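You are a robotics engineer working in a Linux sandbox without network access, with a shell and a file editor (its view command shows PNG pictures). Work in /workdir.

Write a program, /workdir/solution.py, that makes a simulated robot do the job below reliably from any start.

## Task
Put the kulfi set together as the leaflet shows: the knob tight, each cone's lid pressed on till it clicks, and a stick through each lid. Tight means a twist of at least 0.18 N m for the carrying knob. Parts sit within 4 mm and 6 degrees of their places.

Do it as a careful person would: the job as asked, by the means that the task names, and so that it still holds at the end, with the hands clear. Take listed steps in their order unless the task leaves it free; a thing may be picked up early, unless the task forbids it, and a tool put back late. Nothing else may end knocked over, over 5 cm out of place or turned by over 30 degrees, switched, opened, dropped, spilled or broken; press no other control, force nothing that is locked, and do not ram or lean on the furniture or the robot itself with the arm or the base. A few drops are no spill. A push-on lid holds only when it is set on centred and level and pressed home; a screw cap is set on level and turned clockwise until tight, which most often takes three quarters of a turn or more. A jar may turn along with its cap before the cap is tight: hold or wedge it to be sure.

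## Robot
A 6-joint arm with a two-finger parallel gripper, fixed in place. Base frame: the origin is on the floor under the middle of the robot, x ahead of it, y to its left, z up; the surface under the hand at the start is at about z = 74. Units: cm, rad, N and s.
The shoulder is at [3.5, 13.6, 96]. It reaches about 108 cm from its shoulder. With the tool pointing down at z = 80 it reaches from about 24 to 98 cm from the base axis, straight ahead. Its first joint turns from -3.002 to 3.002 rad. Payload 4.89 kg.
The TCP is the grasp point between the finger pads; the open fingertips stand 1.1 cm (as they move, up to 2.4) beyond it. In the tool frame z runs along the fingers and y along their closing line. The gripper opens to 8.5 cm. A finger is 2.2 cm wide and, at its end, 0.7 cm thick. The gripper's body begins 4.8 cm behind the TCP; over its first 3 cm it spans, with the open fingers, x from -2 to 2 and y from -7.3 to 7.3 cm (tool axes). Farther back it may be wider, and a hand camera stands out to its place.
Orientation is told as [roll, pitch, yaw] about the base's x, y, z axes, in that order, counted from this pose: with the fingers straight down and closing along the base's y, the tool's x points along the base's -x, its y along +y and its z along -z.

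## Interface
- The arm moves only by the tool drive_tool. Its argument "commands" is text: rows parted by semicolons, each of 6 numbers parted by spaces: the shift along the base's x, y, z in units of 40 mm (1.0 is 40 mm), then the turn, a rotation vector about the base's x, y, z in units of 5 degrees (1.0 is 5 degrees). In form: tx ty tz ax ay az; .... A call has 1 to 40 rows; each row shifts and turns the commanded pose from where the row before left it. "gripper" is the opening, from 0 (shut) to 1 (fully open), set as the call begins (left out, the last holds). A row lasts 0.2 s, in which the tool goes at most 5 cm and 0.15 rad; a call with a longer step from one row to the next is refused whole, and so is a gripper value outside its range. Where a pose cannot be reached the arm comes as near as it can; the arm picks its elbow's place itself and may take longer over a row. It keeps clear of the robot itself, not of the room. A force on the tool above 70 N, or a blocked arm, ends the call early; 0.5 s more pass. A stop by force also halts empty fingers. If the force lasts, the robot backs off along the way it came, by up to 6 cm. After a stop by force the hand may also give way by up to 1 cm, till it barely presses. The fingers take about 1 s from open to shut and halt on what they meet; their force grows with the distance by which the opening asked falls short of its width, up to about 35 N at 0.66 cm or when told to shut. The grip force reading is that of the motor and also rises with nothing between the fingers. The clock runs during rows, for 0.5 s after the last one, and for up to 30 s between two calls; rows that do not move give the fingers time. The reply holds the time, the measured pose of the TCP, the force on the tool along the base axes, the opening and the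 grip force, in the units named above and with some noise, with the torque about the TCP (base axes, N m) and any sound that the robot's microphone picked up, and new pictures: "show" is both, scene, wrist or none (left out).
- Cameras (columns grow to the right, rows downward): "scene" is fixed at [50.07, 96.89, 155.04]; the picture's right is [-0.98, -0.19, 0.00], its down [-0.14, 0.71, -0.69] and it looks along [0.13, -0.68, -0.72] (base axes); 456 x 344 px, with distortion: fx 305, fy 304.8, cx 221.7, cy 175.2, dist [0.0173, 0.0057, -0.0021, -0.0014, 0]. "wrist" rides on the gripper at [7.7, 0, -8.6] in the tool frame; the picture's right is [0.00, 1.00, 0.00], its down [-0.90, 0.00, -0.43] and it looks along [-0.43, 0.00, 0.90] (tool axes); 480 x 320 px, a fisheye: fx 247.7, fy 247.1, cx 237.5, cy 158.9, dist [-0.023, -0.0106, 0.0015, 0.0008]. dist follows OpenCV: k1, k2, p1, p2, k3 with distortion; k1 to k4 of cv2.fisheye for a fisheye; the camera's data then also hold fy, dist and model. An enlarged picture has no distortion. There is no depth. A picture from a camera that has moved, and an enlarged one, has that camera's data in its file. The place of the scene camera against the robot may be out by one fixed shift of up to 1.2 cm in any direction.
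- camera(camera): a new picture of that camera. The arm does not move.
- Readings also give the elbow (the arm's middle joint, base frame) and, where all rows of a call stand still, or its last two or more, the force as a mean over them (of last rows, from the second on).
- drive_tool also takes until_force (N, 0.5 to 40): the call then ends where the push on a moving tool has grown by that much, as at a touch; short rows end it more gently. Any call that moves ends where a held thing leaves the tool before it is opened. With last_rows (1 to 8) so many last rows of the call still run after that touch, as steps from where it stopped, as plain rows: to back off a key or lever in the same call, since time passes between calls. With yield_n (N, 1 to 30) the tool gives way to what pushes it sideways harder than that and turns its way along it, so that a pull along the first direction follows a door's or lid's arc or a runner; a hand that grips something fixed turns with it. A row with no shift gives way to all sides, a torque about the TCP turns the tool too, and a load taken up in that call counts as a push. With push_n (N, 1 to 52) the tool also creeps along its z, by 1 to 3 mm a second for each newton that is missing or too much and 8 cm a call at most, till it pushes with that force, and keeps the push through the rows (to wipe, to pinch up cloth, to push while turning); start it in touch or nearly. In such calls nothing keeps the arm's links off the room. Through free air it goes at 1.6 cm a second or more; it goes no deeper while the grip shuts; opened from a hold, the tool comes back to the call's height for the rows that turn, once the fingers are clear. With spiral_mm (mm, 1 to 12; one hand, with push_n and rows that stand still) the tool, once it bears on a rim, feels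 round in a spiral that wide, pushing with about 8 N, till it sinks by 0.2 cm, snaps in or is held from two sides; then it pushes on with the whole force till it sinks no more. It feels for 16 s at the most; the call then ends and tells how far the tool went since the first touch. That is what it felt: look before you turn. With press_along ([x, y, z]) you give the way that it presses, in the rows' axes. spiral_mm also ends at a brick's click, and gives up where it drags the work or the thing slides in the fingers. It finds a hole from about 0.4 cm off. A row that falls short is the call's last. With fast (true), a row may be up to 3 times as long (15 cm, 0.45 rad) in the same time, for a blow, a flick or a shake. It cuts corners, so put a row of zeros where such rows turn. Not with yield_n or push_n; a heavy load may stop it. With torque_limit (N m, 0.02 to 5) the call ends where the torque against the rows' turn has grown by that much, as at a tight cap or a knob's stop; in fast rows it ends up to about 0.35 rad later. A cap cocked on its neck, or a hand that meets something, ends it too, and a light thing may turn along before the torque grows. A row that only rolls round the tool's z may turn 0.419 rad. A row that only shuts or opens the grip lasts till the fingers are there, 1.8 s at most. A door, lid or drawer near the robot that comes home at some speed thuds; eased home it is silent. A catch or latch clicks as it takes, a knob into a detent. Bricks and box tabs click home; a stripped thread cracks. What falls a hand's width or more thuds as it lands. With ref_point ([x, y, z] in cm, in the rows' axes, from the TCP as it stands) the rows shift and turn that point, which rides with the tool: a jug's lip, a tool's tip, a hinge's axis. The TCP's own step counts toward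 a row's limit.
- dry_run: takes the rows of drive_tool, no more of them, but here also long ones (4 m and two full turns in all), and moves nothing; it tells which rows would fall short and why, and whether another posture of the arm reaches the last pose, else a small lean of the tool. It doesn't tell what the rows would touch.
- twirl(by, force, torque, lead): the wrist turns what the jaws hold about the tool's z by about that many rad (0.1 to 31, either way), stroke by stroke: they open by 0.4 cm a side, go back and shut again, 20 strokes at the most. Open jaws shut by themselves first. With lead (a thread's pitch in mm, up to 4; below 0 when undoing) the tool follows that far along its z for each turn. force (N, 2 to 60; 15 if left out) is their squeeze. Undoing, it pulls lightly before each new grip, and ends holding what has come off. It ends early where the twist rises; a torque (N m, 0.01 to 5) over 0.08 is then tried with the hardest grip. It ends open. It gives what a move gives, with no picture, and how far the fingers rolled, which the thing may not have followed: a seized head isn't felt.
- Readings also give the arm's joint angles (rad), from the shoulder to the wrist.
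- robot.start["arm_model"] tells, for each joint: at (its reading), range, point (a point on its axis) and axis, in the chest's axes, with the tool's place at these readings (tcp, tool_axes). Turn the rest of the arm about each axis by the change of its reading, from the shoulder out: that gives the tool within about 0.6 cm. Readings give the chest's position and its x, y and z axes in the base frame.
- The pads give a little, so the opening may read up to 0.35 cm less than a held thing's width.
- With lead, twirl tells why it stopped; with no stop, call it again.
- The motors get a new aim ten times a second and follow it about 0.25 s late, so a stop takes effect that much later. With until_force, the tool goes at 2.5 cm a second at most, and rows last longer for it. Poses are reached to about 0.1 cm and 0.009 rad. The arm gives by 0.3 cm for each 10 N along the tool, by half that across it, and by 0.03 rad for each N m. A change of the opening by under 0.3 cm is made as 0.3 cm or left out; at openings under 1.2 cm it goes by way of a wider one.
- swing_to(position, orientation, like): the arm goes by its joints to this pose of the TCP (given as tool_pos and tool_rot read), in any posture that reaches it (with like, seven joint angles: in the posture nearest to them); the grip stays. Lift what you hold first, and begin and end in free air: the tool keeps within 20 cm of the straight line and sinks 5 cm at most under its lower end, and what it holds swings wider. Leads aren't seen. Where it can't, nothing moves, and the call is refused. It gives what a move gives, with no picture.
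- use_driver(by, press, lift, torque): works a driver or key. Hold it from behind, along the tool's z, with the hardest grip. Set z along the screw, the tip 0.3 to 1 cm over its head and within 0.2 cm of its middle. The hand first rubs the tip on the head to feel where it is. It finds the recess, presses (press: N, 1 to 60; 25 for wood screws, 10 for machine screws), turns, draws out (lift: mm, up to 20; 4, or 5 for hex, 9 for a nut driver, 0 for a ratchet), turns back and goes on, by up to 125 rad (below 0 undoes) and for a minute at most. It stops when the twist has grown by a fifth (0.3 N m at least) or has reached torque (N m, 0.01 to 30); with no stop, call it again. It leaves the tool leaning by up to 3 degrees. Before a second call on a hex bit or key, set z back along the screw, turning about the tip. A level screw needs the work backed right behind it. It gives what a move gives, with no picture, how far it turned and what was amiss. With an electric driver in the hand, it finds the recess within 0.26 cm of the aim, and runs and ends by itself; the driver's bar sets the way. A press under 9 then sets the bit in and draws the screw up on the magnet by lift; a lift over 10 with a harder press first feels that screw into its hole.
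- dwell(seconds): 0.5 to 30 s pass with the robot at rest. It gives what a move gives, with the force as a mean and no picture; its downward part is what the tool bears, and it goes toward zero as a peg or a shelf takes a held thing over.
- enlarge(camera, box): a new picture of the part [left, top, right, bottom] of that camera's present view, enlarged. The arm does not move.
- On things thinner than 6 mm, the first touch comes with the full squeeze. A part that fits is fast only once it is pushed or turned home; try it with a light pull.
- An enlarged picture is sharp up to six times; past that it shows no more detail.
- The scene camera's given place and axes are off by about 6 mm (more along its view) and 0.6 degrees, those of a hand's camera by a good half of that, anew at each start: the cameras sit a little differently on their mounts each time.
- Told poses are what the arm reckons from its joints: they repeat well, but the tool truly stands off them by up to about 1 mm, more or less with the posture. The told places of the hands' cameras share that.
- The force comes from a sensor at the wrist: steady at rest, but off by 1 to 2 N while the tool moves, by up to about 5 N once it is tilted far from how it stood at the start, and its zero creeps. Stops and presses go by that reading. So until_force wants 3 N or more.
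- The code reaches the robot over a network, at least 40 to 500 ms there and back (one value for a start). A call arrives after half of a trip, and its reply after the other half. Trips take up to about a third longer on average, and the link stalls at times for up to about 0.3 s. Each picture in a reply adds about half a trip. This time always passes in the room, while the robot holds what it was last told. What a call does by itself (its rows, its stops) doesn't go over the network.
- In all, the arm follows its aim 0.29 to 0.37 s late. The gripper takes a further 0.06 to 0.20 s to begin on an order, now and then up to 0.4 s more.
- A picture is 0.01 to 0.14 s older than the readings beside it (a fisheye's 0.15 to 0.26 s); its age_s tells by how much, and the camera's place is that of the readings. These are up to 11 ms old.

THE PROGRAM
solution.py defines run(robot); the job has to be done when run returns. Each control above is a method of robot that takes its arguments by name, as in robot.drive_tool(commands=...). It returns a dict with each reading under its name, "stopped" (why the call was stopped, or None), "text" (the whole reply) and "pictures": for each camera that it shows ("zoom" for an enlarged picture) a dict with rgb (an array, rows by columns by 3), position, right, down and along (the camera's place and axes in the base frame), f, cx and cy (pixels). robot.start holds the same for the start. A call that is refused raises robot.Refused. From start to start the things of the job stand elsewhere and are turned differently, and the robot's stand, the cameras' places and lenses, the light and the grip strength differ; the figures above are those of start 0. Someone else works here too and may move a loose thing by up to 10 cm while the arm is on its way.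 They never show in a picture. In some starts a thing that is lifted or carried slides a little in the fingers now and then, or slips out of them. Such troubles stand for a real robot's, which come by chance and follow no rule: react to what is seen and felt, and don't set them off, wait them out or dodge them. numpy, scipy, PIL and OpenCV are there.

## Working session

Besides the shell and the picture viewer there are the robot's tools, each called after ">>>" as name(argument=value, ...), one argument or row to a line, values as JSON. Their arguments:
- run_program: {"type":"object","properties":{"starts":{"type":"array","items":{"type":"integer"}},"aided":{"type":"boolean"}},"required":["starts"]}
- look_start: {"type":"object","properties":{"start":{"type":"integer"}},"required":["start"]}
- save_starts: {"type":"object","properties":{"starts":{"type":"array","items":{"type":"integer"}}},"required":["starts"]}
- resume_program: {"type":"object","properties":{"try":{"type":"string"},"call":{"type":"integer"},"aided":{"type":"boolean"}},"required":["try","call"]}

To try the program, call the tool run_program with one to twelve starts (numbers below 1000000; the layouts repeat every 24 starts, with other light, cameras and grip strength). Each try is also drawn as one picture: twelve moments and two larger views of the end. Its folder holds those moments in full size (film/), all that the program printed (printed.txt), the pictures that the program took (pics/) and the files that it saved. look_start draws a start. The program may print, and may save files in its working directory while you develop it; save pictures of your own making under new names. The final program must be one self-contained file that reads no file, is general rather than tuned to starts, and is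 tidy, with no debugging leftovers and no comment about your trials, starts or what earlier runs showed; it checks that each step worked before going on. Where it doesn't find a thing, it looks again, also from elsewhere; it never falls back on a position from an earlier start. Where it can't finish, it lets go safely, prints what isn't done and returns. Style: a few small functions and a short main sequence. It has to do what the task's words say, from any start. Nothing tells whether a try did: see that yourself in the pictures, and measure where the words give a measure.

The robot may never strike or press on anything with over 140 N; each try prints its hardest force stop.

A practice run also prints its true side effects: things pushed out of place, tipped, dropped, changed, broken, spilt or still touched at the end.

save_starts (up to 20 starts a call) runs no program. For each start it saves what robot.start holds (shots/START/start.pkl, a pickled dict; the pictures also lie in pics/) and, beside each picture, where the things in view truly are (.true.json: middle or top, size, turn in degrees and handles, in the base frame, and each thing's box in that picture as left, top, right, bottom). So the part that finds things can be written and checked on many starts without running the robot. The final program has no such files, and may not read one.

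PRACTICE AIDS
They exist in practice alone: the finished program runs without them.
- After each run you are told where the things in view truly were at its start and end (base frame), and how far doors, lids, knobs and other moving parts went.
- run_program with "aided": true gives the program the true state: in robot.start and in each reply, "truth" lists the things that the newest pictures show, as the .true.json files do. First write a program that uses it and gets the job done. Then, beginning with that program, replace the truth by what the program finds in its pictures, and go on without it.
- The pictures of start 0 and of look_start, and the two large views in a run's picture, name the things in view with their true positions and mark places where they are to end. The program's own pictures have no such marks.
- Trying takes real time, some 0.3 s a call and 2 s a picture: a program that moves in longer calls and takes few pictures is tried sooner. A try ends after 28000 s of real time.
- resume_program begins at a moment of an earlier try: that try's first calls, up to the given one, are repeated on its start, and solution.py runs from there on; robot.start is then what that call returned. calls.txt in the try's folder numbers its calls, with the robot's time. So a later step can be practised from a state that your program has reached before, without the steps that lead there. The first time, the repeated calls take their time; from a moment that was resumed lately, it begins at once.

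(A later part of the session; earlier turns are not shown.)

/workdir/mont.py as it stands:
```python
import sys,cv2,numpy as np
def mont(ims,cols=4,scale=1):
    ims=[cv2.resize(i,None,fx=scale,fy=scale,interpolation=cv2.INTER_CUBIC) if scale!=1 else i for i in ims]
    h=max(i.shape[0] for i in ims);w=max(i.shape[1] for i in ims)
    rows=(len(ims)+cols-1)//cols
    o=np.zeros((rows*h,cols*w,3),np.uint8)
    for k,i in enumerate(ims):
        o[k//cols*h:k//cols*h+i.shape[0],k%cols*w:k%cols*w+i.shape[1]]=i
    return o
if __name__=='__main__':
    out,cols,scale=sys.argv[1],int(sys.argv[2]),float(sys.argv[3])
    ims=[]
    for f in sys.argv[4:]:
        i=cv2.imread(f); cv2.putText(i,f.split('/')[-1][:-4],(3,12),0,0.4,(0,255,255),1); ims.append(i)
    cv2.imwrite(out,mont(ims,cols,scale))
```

View /workdir/v/a.png

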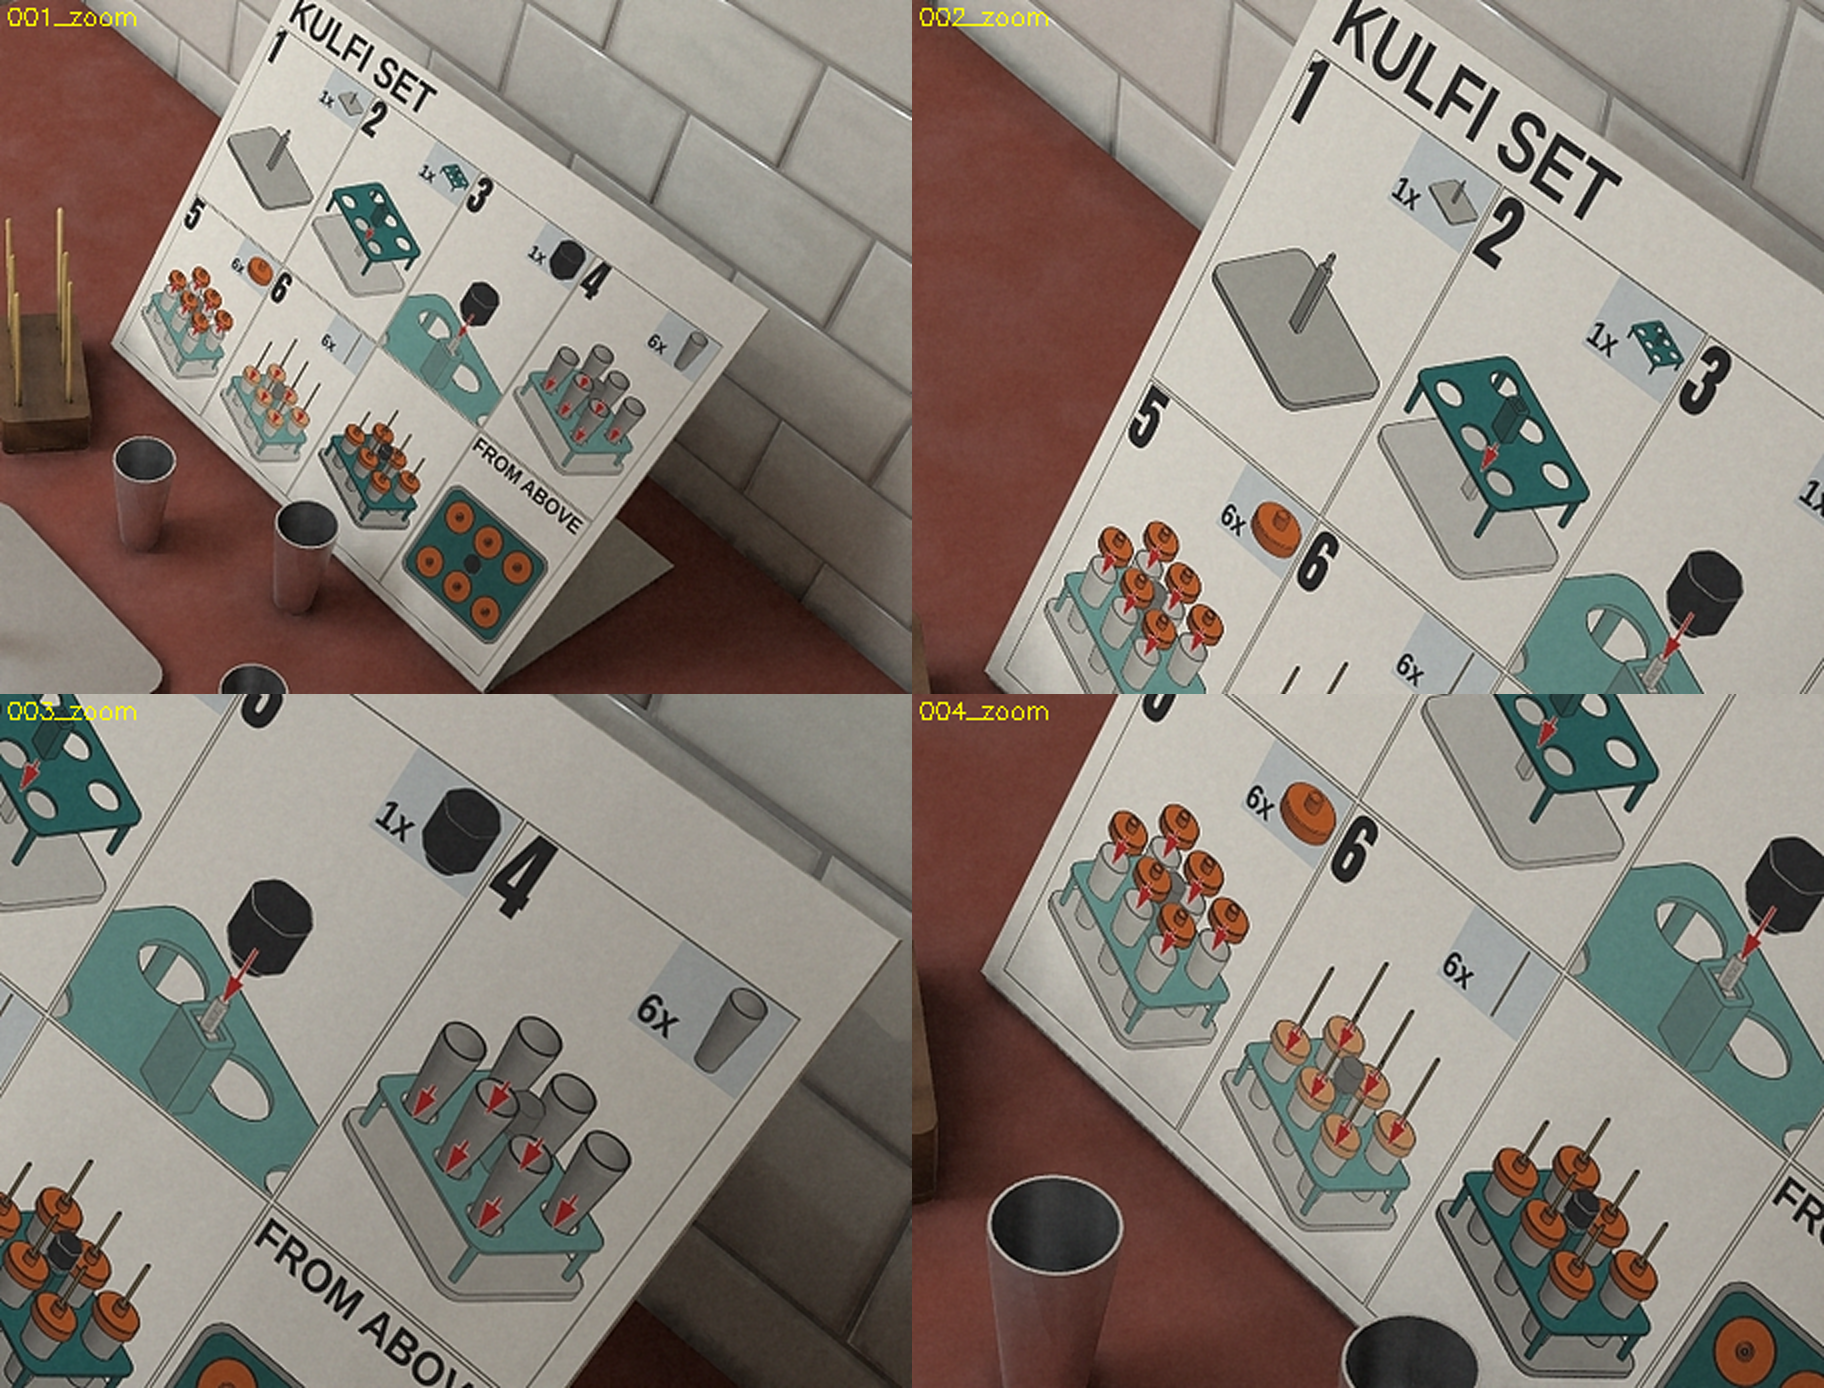

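View /workdir/v/b.png

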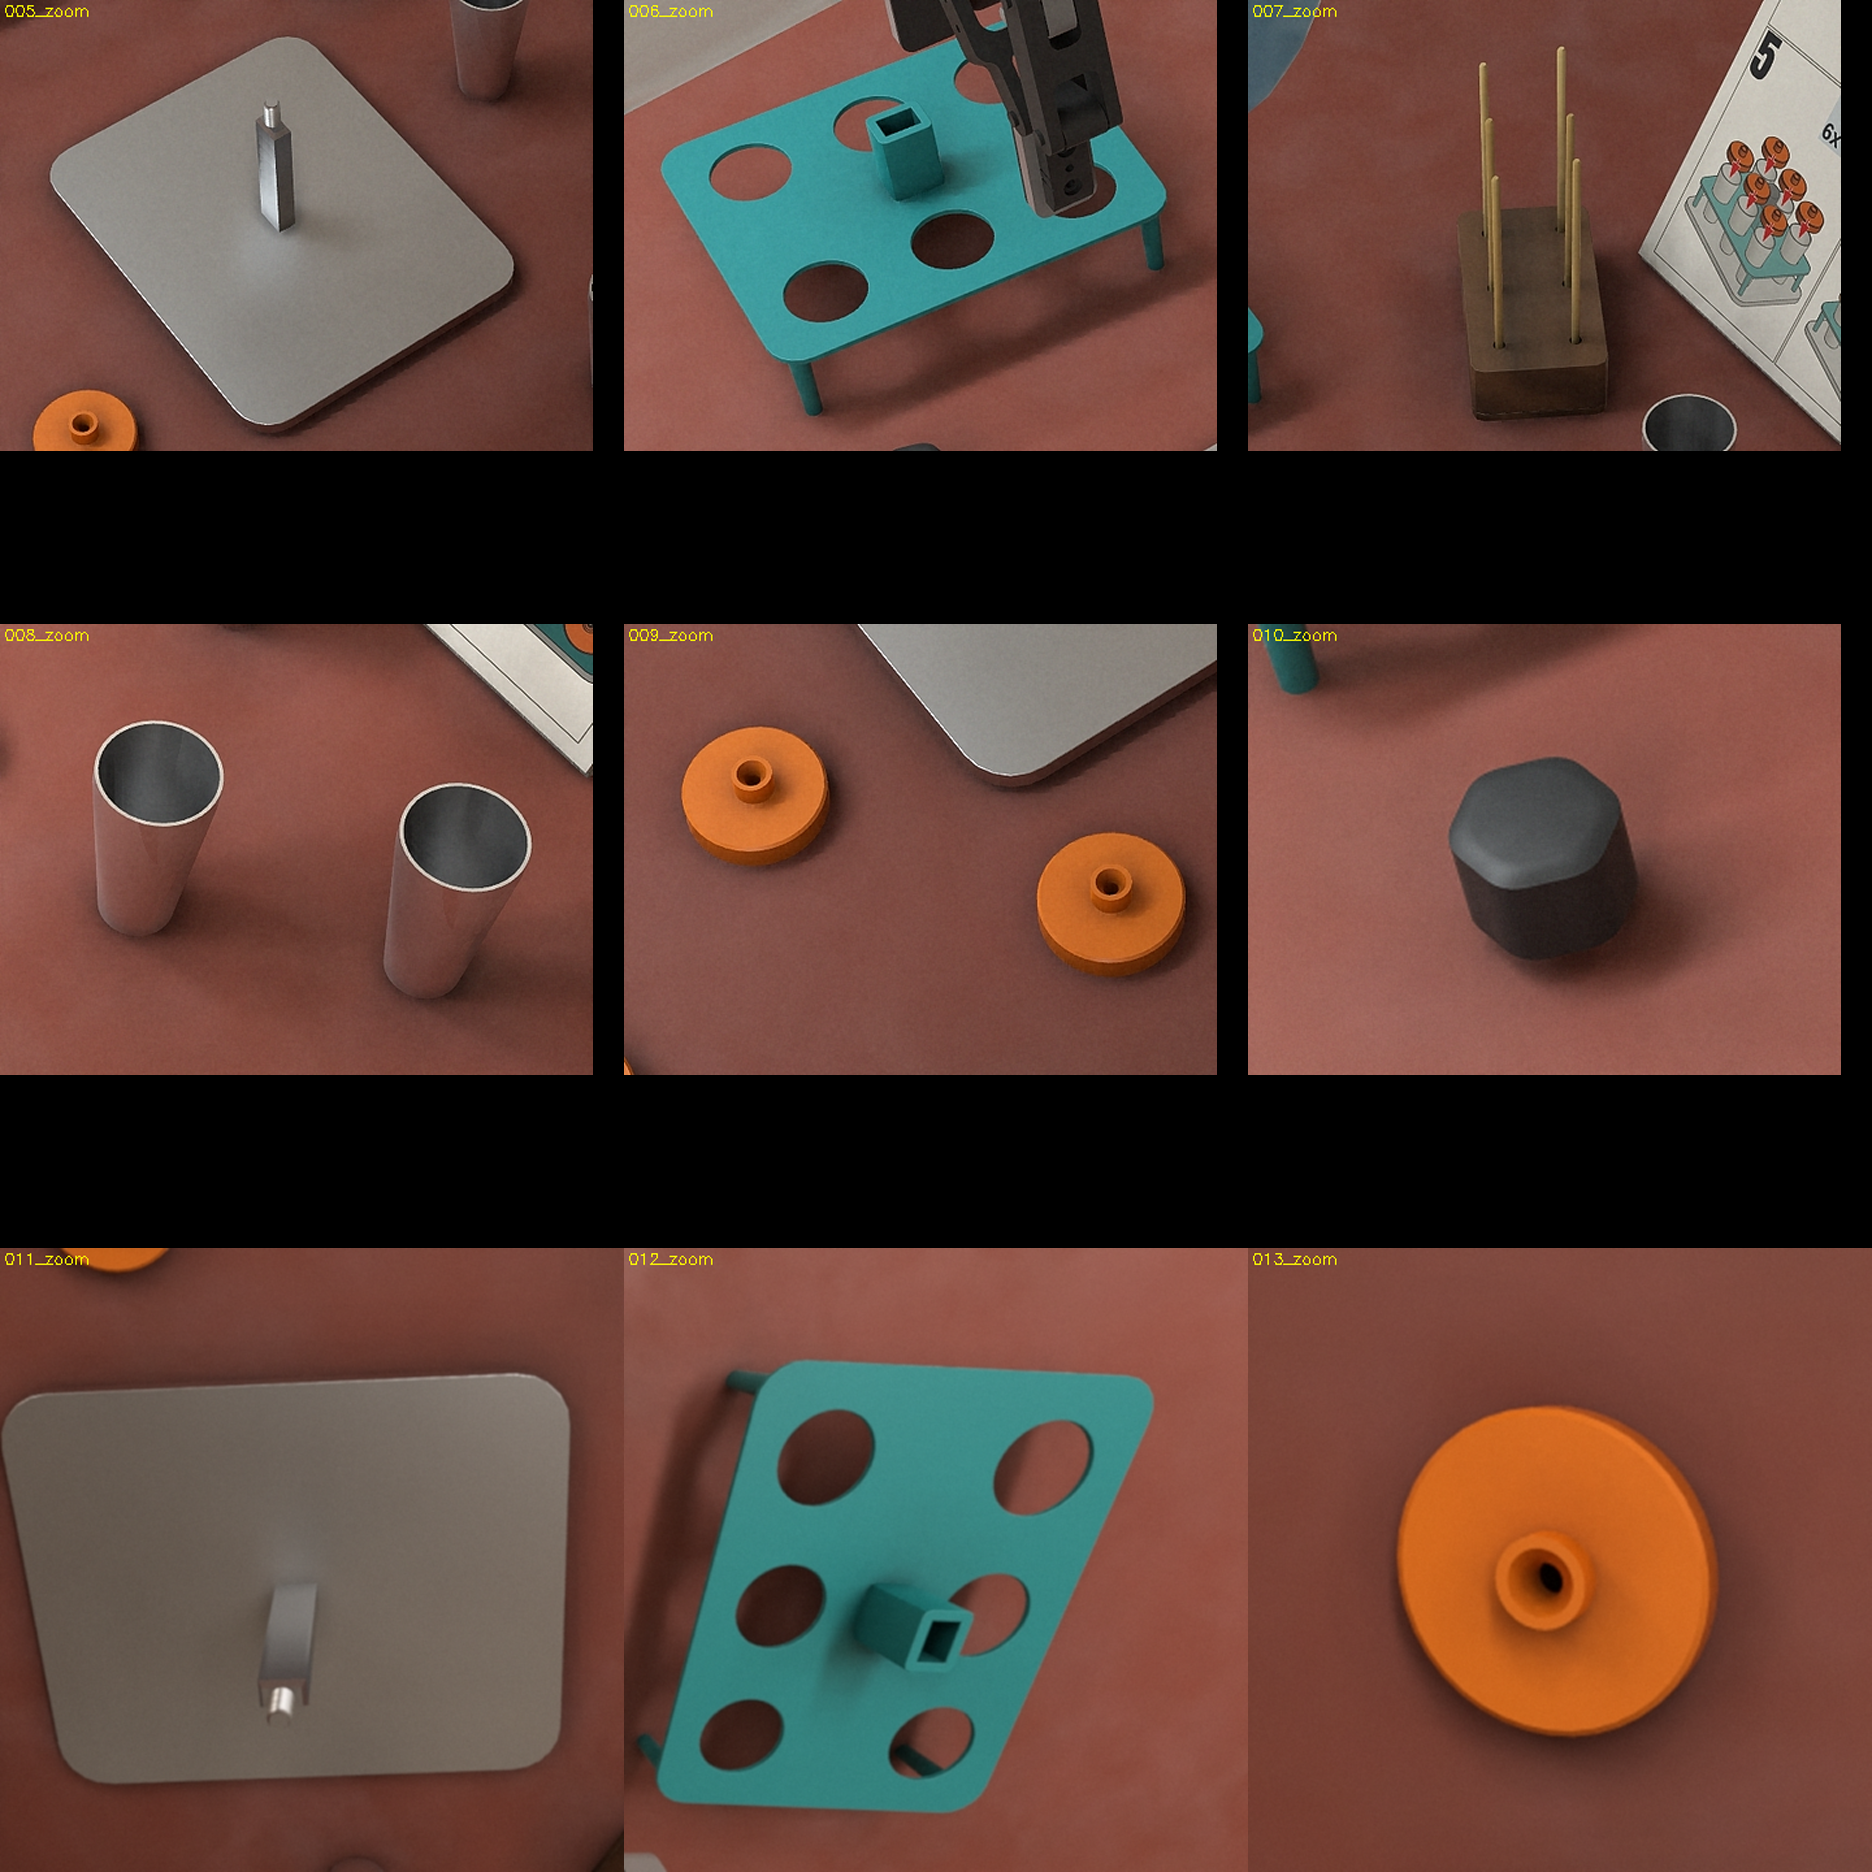

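```bash
cd /workdir; python3 -c "
import json,pickle,collections,numpy as np
for s in range(24):
    T={}
    for c in ('scene','wrist'):
        for t in json.load(open(f'shots/{s}/pics/000_{c}.true.json'))['things']:
            T[(t['name'],tuple(t['centre']))]=t
    d=pickle.load(open(f'shots/{s}/start.pkl','rb'))
    m=d['arm_model'];P=np.array(m['point'])
    by=collections.defaultdict(list)
    for t in T.values(): by[t['name']].append(np.hypot(*(np.array(t['centre'][:2])-P[0,:2])))
    w=d['pictures']['wrist']
    print(s,P[0],P[1][2],{k.split()[-1]:(round(min(v)),round(max(v))) for k,v in by.items()},w['f'],w['cx'],w['cy'],(w['position']-d['tool_pos']).round(1),w['along'].round(2))
"
```

```text
0 [6. 0. 0.] 0.0 {'base': (51, 51), 'rack': (68, 68), 'cone': (62, 91), 'stick': (89, 94), 'knob': (84, 84), 'lid': (50, 50)} 247.7 237.5 158.9 [-7.6  0.1  8.7] [ 0.43 -0.   -0.9 ]
1 [6. 0. 0.] 0.0 {'base': (63, 63), 'rack': (77, 77), 'cone': (66, 81), 'stick': (82, 91), 'knob': (61, 61), 'lid': (51, 51)} 247.7 237.5 158.9 [-7.8  0.   8.6] [ 0.43 -0.   -0.9 ]
2 [6. 0. 0.] 0.0 {'base': (51, 51), 'rack': (80, 80), 'cone': (64, 84), 'stick': (87, 95), 'knob': (70, 70), 'lid': (56, 56)} 247.7 237.5 158.9 [-7.8 -0.1  8.7] [ 0.43 -0.   -0.9 ]
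3 [6. 0. 0.] 0.0 {'base': (63, 63), 'rack': (67, 67), 'cone': (33, 80), 'stick': (81, 90), 'knob': (99, 99), 'lid': (53, 53)} 247.7 237.5 158.9 [-7.7 -0.1  8.7] [ 0.43 -0.   -0.9 ]
4 [6. 0. 0.] 0.0 {'base': (81, 81), 'rack': (72, 72), 'cone': (50, 79), 'stick': (90, 98), 'knob': (92, 92), 'lid': (39, 39)} 247.7 237.5 158.9 [-7.8  0.1  8.7] [ 0.43 -0.   -0.9 ]
5 [6. 0. 0.] 0.0 {'base': (62, 62), 'rack': (63, 63), 'cone': (37, 84), 'stick': (81, 87), 'knob': (84, 84), 'lid': (33, 33)} 247.7 237.5 158.9 [-7.7  0.1  8.6] [ 0.43  0.   -0.9 ]
6 [6. 0. 0.] 0.0 {'base': (73, 73), 'rack': (74, 74), 'cone': (50, 94), 'stick': (85, 89), 'knob': (101, 101), 'lid': (56, 56)} 247.7 237.5 158.9 [-7.8  0.   8.6] [ 0.43  0.   -0.9 ]
7 [6. 0. 0.] 0.0 {'base': (61, 61), 'rack': (69, 69), 'cone': (34, 80), 'stick': (88, 94), 'knob': (81, 81), 'lid': (47, 47)} 247.7 237.5 158.9 [-7.6 -0.1  8.7] [ 0.43  0.   -0.9 ]
8 [6. 0. 0.] 0.0 {'base': (60, 60), 'rack': (66, 66), 'cone': (57, 84), 'stick': (75, 83), 'knob': (87, 87), 'lid': (77, 77)} 247.7 237.5 158.9 [-7.6 -0.1  8.6] [ 0.43  0.   -0.9 ]
9 [6. 0. 0.] 0.0 {'base': (79, 79), 'rack': (61, 61), 'cone': (50, 91), 'stick': (89, 95), 'knob': (82, 82), 'lid': (77, 77)} 247.7 237.5 158.9 [-7.6  0.   8.7] [ 0.43  0.   -0.9 ]
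10 [6. 0. 0.] 0.0 {'base': (67, 67), 'rack': (77, 77), 'cone': (46, 95), 'stick': (86, 94), 'knob': (102, 102), 'lid': (63, 63)} 247.7 237.5 158.9 [-7.6 -0.1  8.7] [ 0.43  0.   -0.9 ]
11 [6. 0. 0.] 0.0 {'base': (58, 58), 'rack': (67, 67), 'cone': (52, 80), 'stick': (84, 89), 'knob': (96, 96), 'lid': (70, 70)} 247.7 237.5 158.9 [-7.6  0.   8.7] [ 0.43 -0.   -0.9 ]
12 [6. 0. 0.] 0.0 {'base': (58, 58), 'rack': (79, 79), 'cone': (63, 89), 'stick': (76, 85), 'knob': (41, 41), 'lid': (76, 76)} 247.7 237.5 158.9 [-7.8  0.   8.7] [ 0.43 -0.   -0.9 ]
13 [6. 0. 0.] 0.0 {'base': (53, 53), 'rack': (63, 63), 'cone': (31, 78), 'stick': (78, 86), 'knob': (92, 92), 'lid': (76, 76)} 247.7 237.5 158.9 [-7.7  0.   8.6] [ 0.43  0.   -0.9 ]
14 [6. 0. 0.] 0.0 {'base': (62, 62), 'rack': (68, 68), 'cone': (35, 78), 'stick': (82, 89), 'knob': (94, 94), 'lid': (43, 43)} 247.7 237.5 158.9 [-7.7  0.1  8.7] [ 0.43  0.   -0.9 ]
15 [6. 0. 0.] 0.0 {'base': (51, 51), 'rack': (66, 66), 'cone': (43, 74), 'stick': (75, 80), 'knob': (83, 83), 'lid': (40, 40)} 247.7 237.5 158.9 [-7.6 -0.   8.7] [ 0.43  0.   -0.9 ]
16 [6. 0. 0.] 0.0 {'base': (65, 65), 'rack': (68, 68), 'cone': (51, 81), 'stick': (85, 93), 'knob': (86, 86), 'lid': (35, 35)} 247.7 237.5 158.9 [-7.8  0.   8.7] [ 0.43  0.   -0.9 ]
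17 [6. 0. 0.] 0.0 {'base': (78, 78), 'rack': (104, 104), 'cone': (59, 85), 'stick': (84, 93), 'knob': (67, 67), 'lid': (76, 76)} 247.7 237.5 158.9 [-7.6  0.   8.7] [ 0.43  0.   -0.9 ]
18 [6. 0. 0.] 0.0 {'base': (60, 60), 'rack': (80, 80), 'cone': (65, 84), 'stick': (83, 87), 'knob': (57, 57), 'lid': (59, 59)} 247.7 237.5 158.9 [-7.6  0.   8.7] [ 0.43  0.   -0.9 ]
19 [6. 0. 0.] 0.0 {'base': (58, 58), 'rack': (66, 66), 'cone': (57, 90), 'stick': (74, 79), 'knob': (93, 93), 'lid': (53, 53)} 247.7 237.5 158.9 [-7.6  0.1  8.7] [ 0.43  0.   -0.9 ]
20 [6. 0. 0.] 0.0 {'base': (55, 55), 'rack': (63, 63), 'cone': (41, 90), 'stick': (81, 88), 'knob': (100, 100), 'lid': (52, 52)} 247.7 237.5 158.9 [-7.6  0.   8.6] [ 0.43 -0.   -0.9 ]
21 [6. 0. 0.] 0.0 {'base': (70, 70), 'rack': (87, 87), 'cone': (57, 88), 'stick': (91, 100), 'knob': (54, 54), 'lid': (50, 50)} 247.7 237.5 158.9 [-7.7 -0.1  8.6] [ 0.43  0.   -0.9 ]
22 [6. 0. 0.] 0.0 {'base': (65, 65), 'rack': (100, 100), 'cone': (43, 86), 'stick': (80, 88), 'knob': (73, 73), 'lid': (61, 61)} 247.7 237.5 158.9 [-7.7 -0.1  8.6] [ 0.43 -0.   -0.9 ]
23 [6. 0. 0.] 0.0 {'base': (68, 68), 'rack': (70, 70), 'cone': (46, 91), 'stick': (89, 97), 'knob': (88, 88), 'lid': (44, 44)} 247.7 237.5 158.9 [-7.7  0.   8.6] [ 0.43 -0.   -0.9 ]
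```

```bash
cd /workdir; cat > lib0.py <<'E'
import numpy as np, cv2, pickle
from scipy.spatial.transform import Rotation as Rot

def project(p, P):
    v = (np.asarray(P, float) - p['position']) @ np.c_[p['right'], p['down'], p['along']]
    x, y = v[..., 0] / v[..., 2], v[..., 1] / v[..., 2]
    if p.get('model') == 'fisheye':
        r = np.hypot(v[..., 0], v[..., 1]) + 1e-9
        t = np.arctan2(r, v[..., 2]); k = p['dist']
        s = t * (1 + k[0]*t**2 + k[1]*t**4 + k[2]*t**6 + k[3]*t**8) / r
        x, y = v[..., 0] * s, v[..., 1] * s
    return np.stack([p['f'] * x + p['cx'], p.get('fy', p['f']) * y + p['cy']], -1)

class Arm:
    def __init__(s, robot):
        s.robot = robot; s.r = robot.start; s.log = []
        s.wrist = robot.start['pictures']['wrist']
        s.pos = np.array(s.r['tool_pos']); s.rot = Rot.from_euler('xyz', s.r['tool_rot'])
    def go(s, pos, rpy, step=4.5, astep=0.14, still=1, **k):
        d = np.array(pos) - s.pos
        R = Rot.from_euler('xyz', rpy)
        w = (R * s.rot.inv()).as_rotvec()
        n = int(max(1, np.ceil(np.linalg.norm(d) / step), np.ceil(np.linalg.norm(w) / astep)))
        row = ' '.join('%.5f' % v for v in np.r_[d / n / 4, np.degrees(w) / n / 5])
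        s.r = s.robot.drive_tool(commands=';'.join([row] * n + ['0 0 0 0 0 0'] * still), **k)
        s.pos = np.array(pos, float); s.rot = R
        if s.r['stopped']:
            s.pos = np.array(s.r['tool_pos']); s.rot = Rot.from_euler('xyz', s.r['tool_rot'])
        print(np.round(pos, 2), np.round(rpy, 3), '->', s.r['tool_pos'], s.r['tool_rot'], s.r['ft_force'], s.r['torque'], s.r['width'], s.r['gripper_force'], s.r['stopped'])
        if 'wrist' in s.r.get('pictures', {}): s.wrist = s.r['pictures']['wrist']
        return s.r
    def zoom(s, P, rad, tag=''):
        st = s.robot.start; w = dict(st['pictures']['wrist'])
        T = Rot.from_euler('xyz', s.r['tool_rot']) * Rot.from_euler('xyz', st['tool_rot']).inv()
        w['position'] = T.apply(w['position'] - st['tool_pos']) + s.r['tool_pos']
        for a in ('right', 'down', 'along'): w[a] = T.apply(w[a])
        c = project(w, P); h = rad * w['f'] / np.linalg.norm(np.array(P) - w['position'])
        box = [int(max(0, c[0]-h)), int(max(0, c[1]-h)), int(min(480, c[0]+h)), int(min(320, c[1]+h))]
        o = s.robot.enlarge(camera='wrist', box=box)
        s.log.append(dict(tag=tag, pic=o['pictures']['zoom'], tool_pos=s.r['tool_pos'], tool_rot=s.r['tool_rot'], box=box, q=s.r['joint angles']))
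        return o
    def save(s): pickle.dump(s.log, open('log.pkl', 'wb'))
E
cat > e1.py <<'E'
def run(robot):
    a = Arm(robot)
    def orbit(P, rad, h, yaws, tag, pitch=0):
        for y in yaws:
            R = Rot.from_euler('z', y) * Rot.from_euler('y', pitch)
            a.go(np.array(P) + R.apply([0, 0, h]), R.as_euler('xyz'), still=2)
            a.zoom(P, rad, tag)
    a.go([47.9, 22.5, 95], [0, 0, 0])
    orbit([47.9, 22.5, 75.3], 3.6, 8, [0, 1.5, 2.9, 1.4, -1.5], 'lid')
    orbit([47.9, 22.5, 75.3], 3.6, 20, [-1.5, 0, 1.5], 'lid')
    orbit([62.7, 28.2, 80], 12, 14, [1.5, 0, -1.5], 'base')
    orbit([62.7, 28.2, 82.5], 3, 7, [-1.5, -0.7, 0, 1.5, 2.9], 'post')
    a.go([56.8, 57.6, 95], [0, 0, 1.5])
    orbit([56.8, 57.6, 79], 11, 14, [1.5, 2.9, 1.4, 0, -1.5], 'rack')
    orbit([56.8, 57.6, 80.5], 3, 8, [-1.5, 0, 1.5], 'sleeve')
    orbit([49.3, 43.2, 76], 3, 9, [1.5, 0, -1.5], 'knob')
    a.go([60, 20, 95], [0, 0, -1.5])
    orbit([71.5, 10.7, 80], 4.5, 10, [-1.5, 0, 1.5], 'cone')
    a.go([70, 35, 98], [0, 0, 1])
    orbit([79.2, 46.2, 83], 8, 12, [1.2, 0.4, -0.4], 'sticks')
    a.go([55, 30, 98], [0, 0, 0], show='wrist')
    for k in range(3): a.go([55, 30, 98], [0, 0, 0])
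    for k in range(5): a.go([55 + 0.03 * k, 30, 98], [0, 0, 0])
    for g in (0.6, 0.3, 0.1, 0):
        a.go([55, 30, 98], [0, 0, 0], gripper=g, show='wrist')
    a.save()
E
cat lib0.py e1.py > solution.py
```

```text
(no output)
```

>>> run_program(
  starts=[1],
  aided=true,
)

```text
start 1: the program ran to its end; ended at 128 s after 83 calls; force stops 0; side effects: none; picture: runs/005_start1/film.png
truly, at the start (base frame, cm): carrier base middle [62.7, 28.2, 79.1], turned -88.0 degrees; cone rack middle [56.8, 57.6, 77.9], turned -3.0 degrees; kulfi cone middle [71.5, 10.7, 78.1], turned -5.0 degrees; bamboo stick middle [79.5, 50.5, 81.5], turned -119.0 degrees; kulfi cone middle [78.3, 3.1, 78.1], turned -171.0 degrees; bamboo stick middle [77.5, 47.0, 81.5], turned -119.0 degrees; kulfi cone middle [86.7, -2.9, 78.1], turned 33.0 degrees; bamboo stick middle [75.6, 43.5, 81.5], turned -119.0 degrees; kulfi cone middle [77.4, 30.4, 78.1], turned 27.0 degrees; bamboo stick middle [83.0, 49.0, 81.5], turned -119.0 degrees; kulfi cone middle [83.0, 19.5, 78.1], turned -100.0 degrees; bamboo stick middle [80.8, 45.2, 81.5], turned -119.0 degrees; kulfi cone middle [69.6, -17.8, 78.1], turned -33.0 degrees; bamboo stick middle [79.1, 42.0, 81.5], turned -119.0 degrees; carrying knob middle [49.3, 43.2, 75.5], turned -167.0 degrees; cone lid middle [54.9, -13.2, 75.0], turned 99.0 degrees
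truly, at the end (base frame, cm): carrier base middle [62.7, 28.2, 79.1], turned -88.0 degrees; cone rack middle [55.5, 63.7, 77.9], turned -3.0 degrees; kulfi cone middle [71.5, 10.7, 78.1], turned -5.0 degrees; bamboo stick middle [79.5, 50.5, 81.5], turned -119.0 degrees; kulfi cone middle [78.3, 3.1, 78.1], turned -171.0 degrees; bamboo stick middle [77.5, 47.0, 81.5], turned -119.0 degrees; kulfi cone middle [86.7, -2.9, 78.1], turned 33.0 degrees; bamboo stick middle [75.6, 43.5, 81.5], turned -119.0 degrees; kulfi cone middle [77.4, 30.4, 78.1], turned 27.0 degrees; bamboo stick middle [83.0, 49.0, 81.5], turned -119.0 degrees; kulfi cone middle [83.0, 19.5, 78.1], turned -100.0 degrees; bamboo stick middle [80.8, 45.2, 81.5], turned -119.0 degrees; kulfi cone middle [69.6, -17.8, 78.1], turned -33.0 degrees; bamboo stick middle [79.1, 42.0, 81.5], turned -119.0 degrees; carrying knob middle [49.3, 43.2, 75.5], turned -167.0 degrees; cone lid middle [54.9, -13.2, 75.0], turned 99.0 degrees
.6, 0.6, 0.0] [-0.08, -0.07, -0.01] 8.52 0.1 None
[71.5 10.7 90. ] [ 0.   0.  -1.5] -> [71.51, 10.69, 89.98] [-0.004, 0.0, -1.497] [-0.2, -0.2, 0.2] [0.01, 0.0, 0.01] 8.52 0.0 None
[71.5 10.7 90. ] [0. 0. 0.] -> [71.5, 10.67, 89.97] [-0.004, 0.0, 0.002] [-0.4, 0.2, 0.0] [-0.05, -0.01, 0.01] 8.52 0.0 None
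[71.5 10.7 90. ] [0.  0.  1.5] -> [71.51, 10.67, 89.96] [-0.002, 0.0, 1.503] [-0.6, 0.7, -0.4] [-0.09, -0.08, -0.01] 8.52 0.0 None
[70 35 98] [0 0 1] -> [69.98, 35.05, 97.95] [-0.004, 0.0, 1.002] [0.3, -0.6, -0.1] [0.08, 0.03, 0.0] 8.52 0.0 None
[79.2 46.2 95. ] [0.  0.  1.2] -> [79.17, 46.24, 94.94] [-0.001, 0.001, 1.204] [0.0, -0.2, -0.1] [0.02, 0.01, 0.0] 8.52 0.1 None
[79.2 46.2 95. ] [0.  0.  0.4] -> [79.18, 46.23, 94.96] [-0.003, 0.002, 0.403] [-0.4, -0.1, 0.3] [-0.01, -0.04, 0.01] 8.52 0.0 None
[79.2 46.2 95. ] [ 0.   0.  -0.4] -> [79.18, 46.24, 94.97] [-0.003, 0.0, -0.4] [-0.3, -0.1, -0.3] [0.02, -0.03, 0.0] 8.52 0.0 None
[55 30 98] [0 0 0] -> [54.98, 30.08, 97.93] [0.002, 0.002, 0.004] [0.1, 0.1, -0.4] [-0.03, 0.03, 0.02] 8.52 0.0 None
[55 30 98] [0 0 0] -> [54.98, 30.08, 97.94] [0.002, 0.004, 0.004] [0.3, -0.2, -0.1] [0.02, 0.05, 0.02] 8.52 0.1 None
[55 30 98] [0 0 0] -> [54.98, 30.08, 97.94] [0.002, 0.004, 0.004] [0.3, 0.3, -0.2] [-0.04, 0.04, 0.01] 8.52 0.2 None
[55 30 98] [0 0 0] -> [54.98, 30.08, 97.94] [0.002, 0.004, 0.004] [-0.1, 0.1, -0.4] [-0.01, 0.0, 0.01] 8.52 0.1 None
[55. 30. 98.] [0 0 0] -> [54.98, 30.08, 97.94] [0.002, 0.004, 0.004] [0.2, 0.4, -0.2] [-0.05, 0.03, 0.02] 8.52 0.1 None
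[55.03 30.   98.  ] [0 0 0] -> [54.98, 30.08, 97.94] [0.002, 0.004, 0.004] [0.3, 0.3, -0.4] [-0.04, 0.05, 0.01] 8.52 0.1 None
[55.06 30.   98.  ] [0 0 0] -> [55.06, 30.03, 97.94] [0.002, 0.004, 0.004] [0.1, 0.5, -0.5] [-0.07, 0.03, 0.01] 8.52 0.1 None
[55.09 30.   98.  ] [0 0 0] -> [55.06, 30.03, 97.94] [0.002, 0.004, 0.004] [0.0, 0.6, -0.4] [-0.1, 0.02, 0.01] 8.52 0.1 None
[55.12 30.   98.  ] [0 0 0] -> [55.06, 30.03, 97.94] [0.002, 0.004, 0.004] [0.2, 0.4, -0.6] [-0.06, 0.04, 0.01] 8.52 0.0 None
[55 30 98] [0 0 0] -> [54.96, 30.07, 97.95] [0.002, 0.004, 0.004] [0.1, 0.2, -0.5] [-0.04, 0.02, 0.01] 5.12 0.0 None
[55 30 98] [0 0 0] -> [54.97, 30.07, 97.95] [0.002, 0.004, 0.004] [0.1, 0.3, -0.4] [-0.04, 0.03, 0.0] 2.52 0.1 None
[55 30 98] [0 0 0] -> [54.97, 30.07, 97.95] [0.002, 0.004, 0.004] [0.0, 0.2, -0.4] [-0.03, 0.01, 0.01] 0.88 0.0 None
[55 30 98] [0 0 0] -> [54.97, 30.07, 97.95] [0.002, 0.004, 0.004] [0.0, 0.2, -0.6] [-0.03, 0.0, 0.0] 0.0 25.6 None
```

```bash
cd /workdir; R=$(ls -d runs/* | tail -1); ls $R; cat $R/printed.txt
```

```text
calls.txt
film
film.png
log.pkl
pics
printed.txt
solution.py
[47.9 22.5 95. ] [0 0 0] -> [47.93, 22.43, 94.96] [0.0, 0.0, 0.0] [0.1, 0.1, 0.2] [-0.02, 0.04, 0.0] 8.52 0.1 None
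[47.9 22.5 83.3] [0. 0. 0.] -> [47.89, 22.49, 83.26] [0.0, 0.0, 0.0] [-0.1, 0.1, 0.5] [0.0, 0.01, 0.01] 8.52 0.0 None
[47.9 22.5 83.3] [0.  0.  1.5] -> [47.89, 22.49, 83.27] [0.002, -0.002, 1.501] [-0.4, 0.3, 0.1] [-0.04, -0.04, 0.01] 8.52 0.1 None
[47.9 22.5 83.3] [0.  0.  2.9] -> [47.89, 22.49, 83.27] [0.003, -0.002, 2.901] [0.0, -0.2, 0.4] [0.04, 0.0, -0.02] 8.52 0.1 None
[47.9 22.5 83.3] [0.  0.  1.4] -> [47.89, 22.49, 83.28] [0.002, -0.002, 1.398] [-0.6, -0.4, 0.1] [0.06, -0.07, 0.0] 8.52 0.1 None
[47.9 22.5 83.3] [ 0.   0.  -1.5] -> [47.9, 22.46, 83.29] [-0.002, -0.003, -1.499] [-0.6, -0.7, 0.0] [0.09, -0.07, 0.0] 8.52 0.0 None
[47.9 22.5 95.3] [ 0.   0.  -1.5] -> [47.9, 22.51, 95.25] [-0.002, -0.003, -1.498] [-0.3, 0.2, -0.5] [-0.05, -0.02, -0.02] 8.52 0.1 None
[47.9 22.5 95.3] [0. 0. 0.] -> [47.92, 22.51, 95.25] [0.0, -0.004, -0.002] [-0.1, -0.3, -0.7] [0.04, 0.0, -0.02] 8.52 0.2 None
[47.9 22.5 95.3] [0.  0.  1.5] -> [47.92, 22.52, 95.25] [0.002, -0.003, 1.501] [-0.3, -0.3, -0.7] [0.04, -0.04, -0.01] 8.52 0.0 None
[62.7 28.2 94. ] [0.  0.  1.5] -> [62.68, 28.16, 93.98] [0.002, -0.003, 1.501] [-0.5, -0.5, -0.2] [0.06, -0.06, -0.01] 8.52 0.0 None
[62.7 28.2 94. ] [0. 0. 0.] -> [62.67, 28.16, 93.98] [0.0, -0.005, 0.004] [-0.4, -0.3, 0.1] [0.03, -0.05, 0.01] 8.52 0.0 None
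[62.7 28.2 94. ] [ 0.   0.  -1.5] -> [62.67, 28.17, 93.98] [0.0, 0.002, -1.499] [-0.7, -0.1, -0.3] [0.01, -0.09, 0.0] 8.52 0.1 None
[62.7 28.2 89.5] [ 0.   0.  -1.5] -> [62.67, 28.18, 89.51] [0.0, 0.002, -1.498] [0.0, -0.4, 0.1] [0.05, 0.01, 0.0] 8.52 0.0 None
[62.7 28.2 89.5] [ 0.   0.  -0.7] -> [62.67, 28.18, 89.46] [0.002, 0.0, -0.7] [-0.9, -0.4, -0.1] [0.06, -0.11, -0.01] 8.52 0.0 None
[62.7 28.2 89.5] [0. 0. 0.] -> [62.67, 28.18, 89.47] [0.002, 0.0, 0.002] [-0.4, 0.3, 0.3] [-0.04, -0.05, 0.0] 8.52 0.1 None
[62.7 28.2 89.5] [0.  0.  1.5] -> [62.69, 28.19, 89.5] [0.004, 0.0, 1.499] [-0.1, -0.3, 0.3] [0.05, -0.01, -0.02] 8.52 0.1 None
[62.7 28.2 89.5] [0.  0.  2.9] -> [62.7, 28.22, 89.46] [0.004, -0.002, 2.898] [-0.2, -0.3, 0.1] [0.03, -0.02, 0.01] 8.52 0.0 None
[56.8 57.6 95. ] [0.  0.  1.5] -> [56.7, 57.58, 95.0] [-0.002, 0.003, 1.499] [-0.5, -0.3, -0.3] [0.04, -0.06, 0.01] 8.52 0.0 None
[56.8 57.6 93. ] [0.  0.  1.5] -> [56.77, 57.54, 93.0] [-0.002, 0.003, 1.501] [-0.1, -0.6, 0.2] [0.08, 0.02, -0.01] 8.52 0.1 None
[56.8 57.6 93. ] [0.  0.  2.9] -> [56.77, 57.54, 93.01] [-0.002, 0.003, 2.899] [-0.7, 0.3, 0.5] [-0.04, -0.08, 0.0] 8.52 0.1 None
[56.8 57.6 93. ] [0.  0.  1.4] -> [56.78, 57.53, 92.95] [-0.002, 0.004, 1.401] [-0.2, -0.2, -0.2] [0.01, -0.02, 0.0] 8.52 0.1 None
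[56.8 57.6 93. ] [0. 0. 0.] -> [56.76, 57.55, 92.96] [-0.003, 0.002, 0.002] [-0.2, 0.2, -0.4] [-0.04, 0.0, 0.0] 8.52 0.0 None
[56.8 57.6 93. ] [ 0.   0.  -1.5] -> [56.75, 57.55, 92.96] [-0.003, 0.002, -1.494] [-0.3, 0.3, -0.2] [-0.04, -0.04, 0.0] 8.52 0.1 None
[56.8 57.6 88.5] [ 0.   0.  -1.5] -> [56.76, 57.57, 88.5] [-0.003, 0.002, -1.494] [0.0, -0.5, 0.5] [0.08, 0.01, 0.01] 8.52 0.2 None
[56.8 57.6 88.5] [0. 0. 0.] -> [56.76, 57.56, 88.51] [-0.003, 0.002, 0.0] [-0.3, -0.6, 0.2] [0.07, -0.02, 0.0] 8.52 0.0 None
[56.8 57.6 88.5] [0.  0.  1.5] -> [56.76, 57.55, 88.49] [-0.002, 0.002, 1.501] [-0.3, -0.4, 0.3] [0.06, -0.02, 0.02] 8.52 0.2 None
[49.3 43.2 85. ] [0.  0.  1.5] -> [49.22, 43.16, 84.96] [-0.002, 0.002, 1.499] [0.0, 0.8, 0.1] [-0.1, 0.01, 0.0] 8.52 0.0 None
[49.3 43.2 85. ] [0. 0. 0.] -> [49.22, 43.18, 84.95] [-0.004, 0.002, 0.0] [0.1, 0.0, 0.3] [0.01, 0.02, -0.02] 8.52 0.0 None
[49.3 43.2 85. ] [ 0.   0.  -1.5] -> [49.24, 43.17, 84.94] [-0.004, 0.0, -1.497] [0.1, 0.7, 0.2] [-0.09, 0.02, -0.01] 8.52 0.0 None
[60 20 95] [ 0.   0.  -1.5] -> [59.97, 19.99, 95.0] [-0.004, 0.0, -1.497] [-0.6, 0.6, 0.0] [-0.08, -0.07, -0.01] 8.52 0.1 None
[71.5 10.7 90. ] [ 0.   0.  -1.5] -> [71.51, 10.69, 89.98] [-0.004, 0.0, -1.497] [-0.2, -0.2, 0.2] [0.01, 0.0, 0.01] 8.52 0.0 None
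[71.5 10.7 90. ] [0. 0. 0.] -> [71.5, 10.67, 89.97] [-0.004, 0.0, 0.002] [-0.4, 0.2, 0.0] [-0.05, -0.01, 0.01] 8.52 0.0 None
[71.5 10.7 90. ] [0.  0.  1.5] -> [71.51, 10.67, 89.96] [-0.002, 0.0, 1.503] [-0.6, 0.7, -0.4] [-0.09, -0.08, -0.01] 8.52 0.0 None
[70 35 98] [0 0 1] -> [69.98, 35.05, 97.95] [-0.004, 0.0, 1.002] [0.3, -0.6, -0.1] [0.08, 0.03, 0.0] 8.52 0.0 None
[79.2 46.2 95. ] [0.  0.  1.2] -> [79.17, 46.24, 94.94] [-0.001, 0.001, 1.204] [0.0, -0.2, -0.1] [0.02, 0.01, 0.0] 8.52 0.1 None
[79.2 46.2 95. ] [0.  0.  0.4] -> [79.18, 46.23, 94.96] [-0.003, 0.002, 0.403] [-0.4, -0.1, 0.3] [-0.01, -0.04, 0.01] 8.52 0.0 None
[79.2 46.2 95. ] [ 0.   0.  -0.4] -> [79.18, 46.24, 94.97] [-0.003, 0.0, -0.4] [-0.3, -0.1, -0.3] [0.02, -0.03, 0.0] 8.52 0.0 None
[55 30 98] [0 0 0] -> [54.98, 30.08, 97.93] [0.002, 0.002, 0.004] [0.1, 0.1, -0.4] [-0.03, 0.03, 0.02] 8.52 0.0 None
[55 30 98] [0 0 0] -> [54.98, 30.08, 97.94] [0.002, 0.004, 0.004] [0.3, -0.2, -0.1] [0.02, 0.05, 0.02] 8.52 0.1 None
[55 30 98] [0 0 0] -> [54.98, 30.08, 97.94] [0.002, 0.004, 0.004] [0.3, 0.3, -0.2] [-0.04, 0.04, 0.01] 8.52 0.2 None
[55 30 98] [0 0 0] -> [54.98, 30.08, 97.94] [0.002, 0.004, 0.004] [-0.1, 0.1, -0.4] [-0.01, 0.0, 0.01] 8.52 0.1 None
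[55. 30. 98.] [0 0 0] -> [54.98, 30.08, 97.94] [0.002, 0.004, 0.004] [0.2, 0.4, -0.2] [-0.05, 0.03, 0.02] 8.52 0.1 None
[55.03 30.   98.  ] [0 0 0] -> [54.98, 30.08, 97.94] [0.002, 0.004, 0.004] [0.3, 0.3, -0.4] [-0.04, 0.05, 0.01] 8.52 0.1 None
[55.06 30.   98.  ] [0 0 0] -> [55.06, 30.03, 97.94] [0.002, 0.004, 0.004] [0.1, 0.5, -0.5] [-0.07, 0.03, 0.01] 8.52 0.1 None
[55.09 30.   98.  ] [0 0 0] -> [55.06, 30.03, 97.94] [0.002, 0.004, 0.004] [0.0, 0.6, -0.4] [-0.1, 0.02, 0.01] 8.52 0.1 None
[55.12 30.   98.  ] [0 0 0] -> [55.06, 30.03, 97.94] [0.002, 0.004, 0.004] [0.2, 0.4, -0.6] [-0.06, 0.04, 0.01] 8.52 0.0 None
[55 30 98] [0 0 0] -> [54.96, 30.07, 97.95] [0.002, 0.004, 0.004] [0.1, 0.2, -0.5] [-0.04, 0.02, 0.01] 5.12 0.0 None
[55 30 98] [0 0 0] -> [54.97, 30.07, 97.95] [0.002, 0.004, 0.004] [0.1, 0.3, -0.4] [-0.04, 0.03, 0.0] 2.52 0.1 None
[55 30 98] [0 0 0] -> [54.97, 30.07, 97.95] [0.002, 0.004, 0.004] [0.0, 0.2, -0.4] [-0.03, 0.01, 0.01] 0.88 0.0 None
[55 30 98] [0 0 0] -> [54.97, 30.07, 97.95] [0.002, 0.004, 0.004] [0.0, 0.2, -0.6] [-0.03, 0.0, 0.0] 0.0 25.6 None
```

```bash
cd /workdir; python3 -c "
import pickle,cv2
from mont import mont
L=pickle.load(open('runs/005_start1/log.pkl','rb'))
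ims=[]
for k,l in enumerate(L):
    i=l['pic']['rgb'][...,::-1].copy(); cv2.putText(i,f'{k} {l[\"tag\"]}',(3,14),0,0.5,(0,255,255),1); ims.append(i)
print([i.shape for i in ims])
cv2.imwrite('v/a.png',mont([ims[k] for k in (0,1,4,5,8,9,11,12,13,14,15,16)],4))
cv2.imwrite('v/b.png',mont([ims[k] for k in (19,20,22,23,24,25,27,28,29,30,31,32)],4))
"; python3 mont.py v/c.png 2 1.5 $(ls runs/005_start1/pics/*wrist.png | tail -4)
```

```text
[(480, 480, 3), (480, 480, 3), (480, 480, 3), (480, 480, 3), (480, 480, 3), (480, 480, 3), (480, 480, 3), (480, 480, 3), (480, 480, 3), (480, 480, 3), (480, 480, 3), (480, 480, 3), (480, 480, 3), (480, 480, 3), (480, 480, 3), (480, 480, 3), (480, 480, 3), (480, 480, 3), (480, 480, 3), (480, 480, 3), (480, 480, 3), (480, 480, 3), (480, 480, 3), (480, 480, 3), (480, 480, 3), (480, 480, 3), (480, 480, 3), (480, 480, 3), (480, 480, 3), (480, 480, 3), (480, 480, 3), (480, 480, 3), (480, 480, 3)]
```

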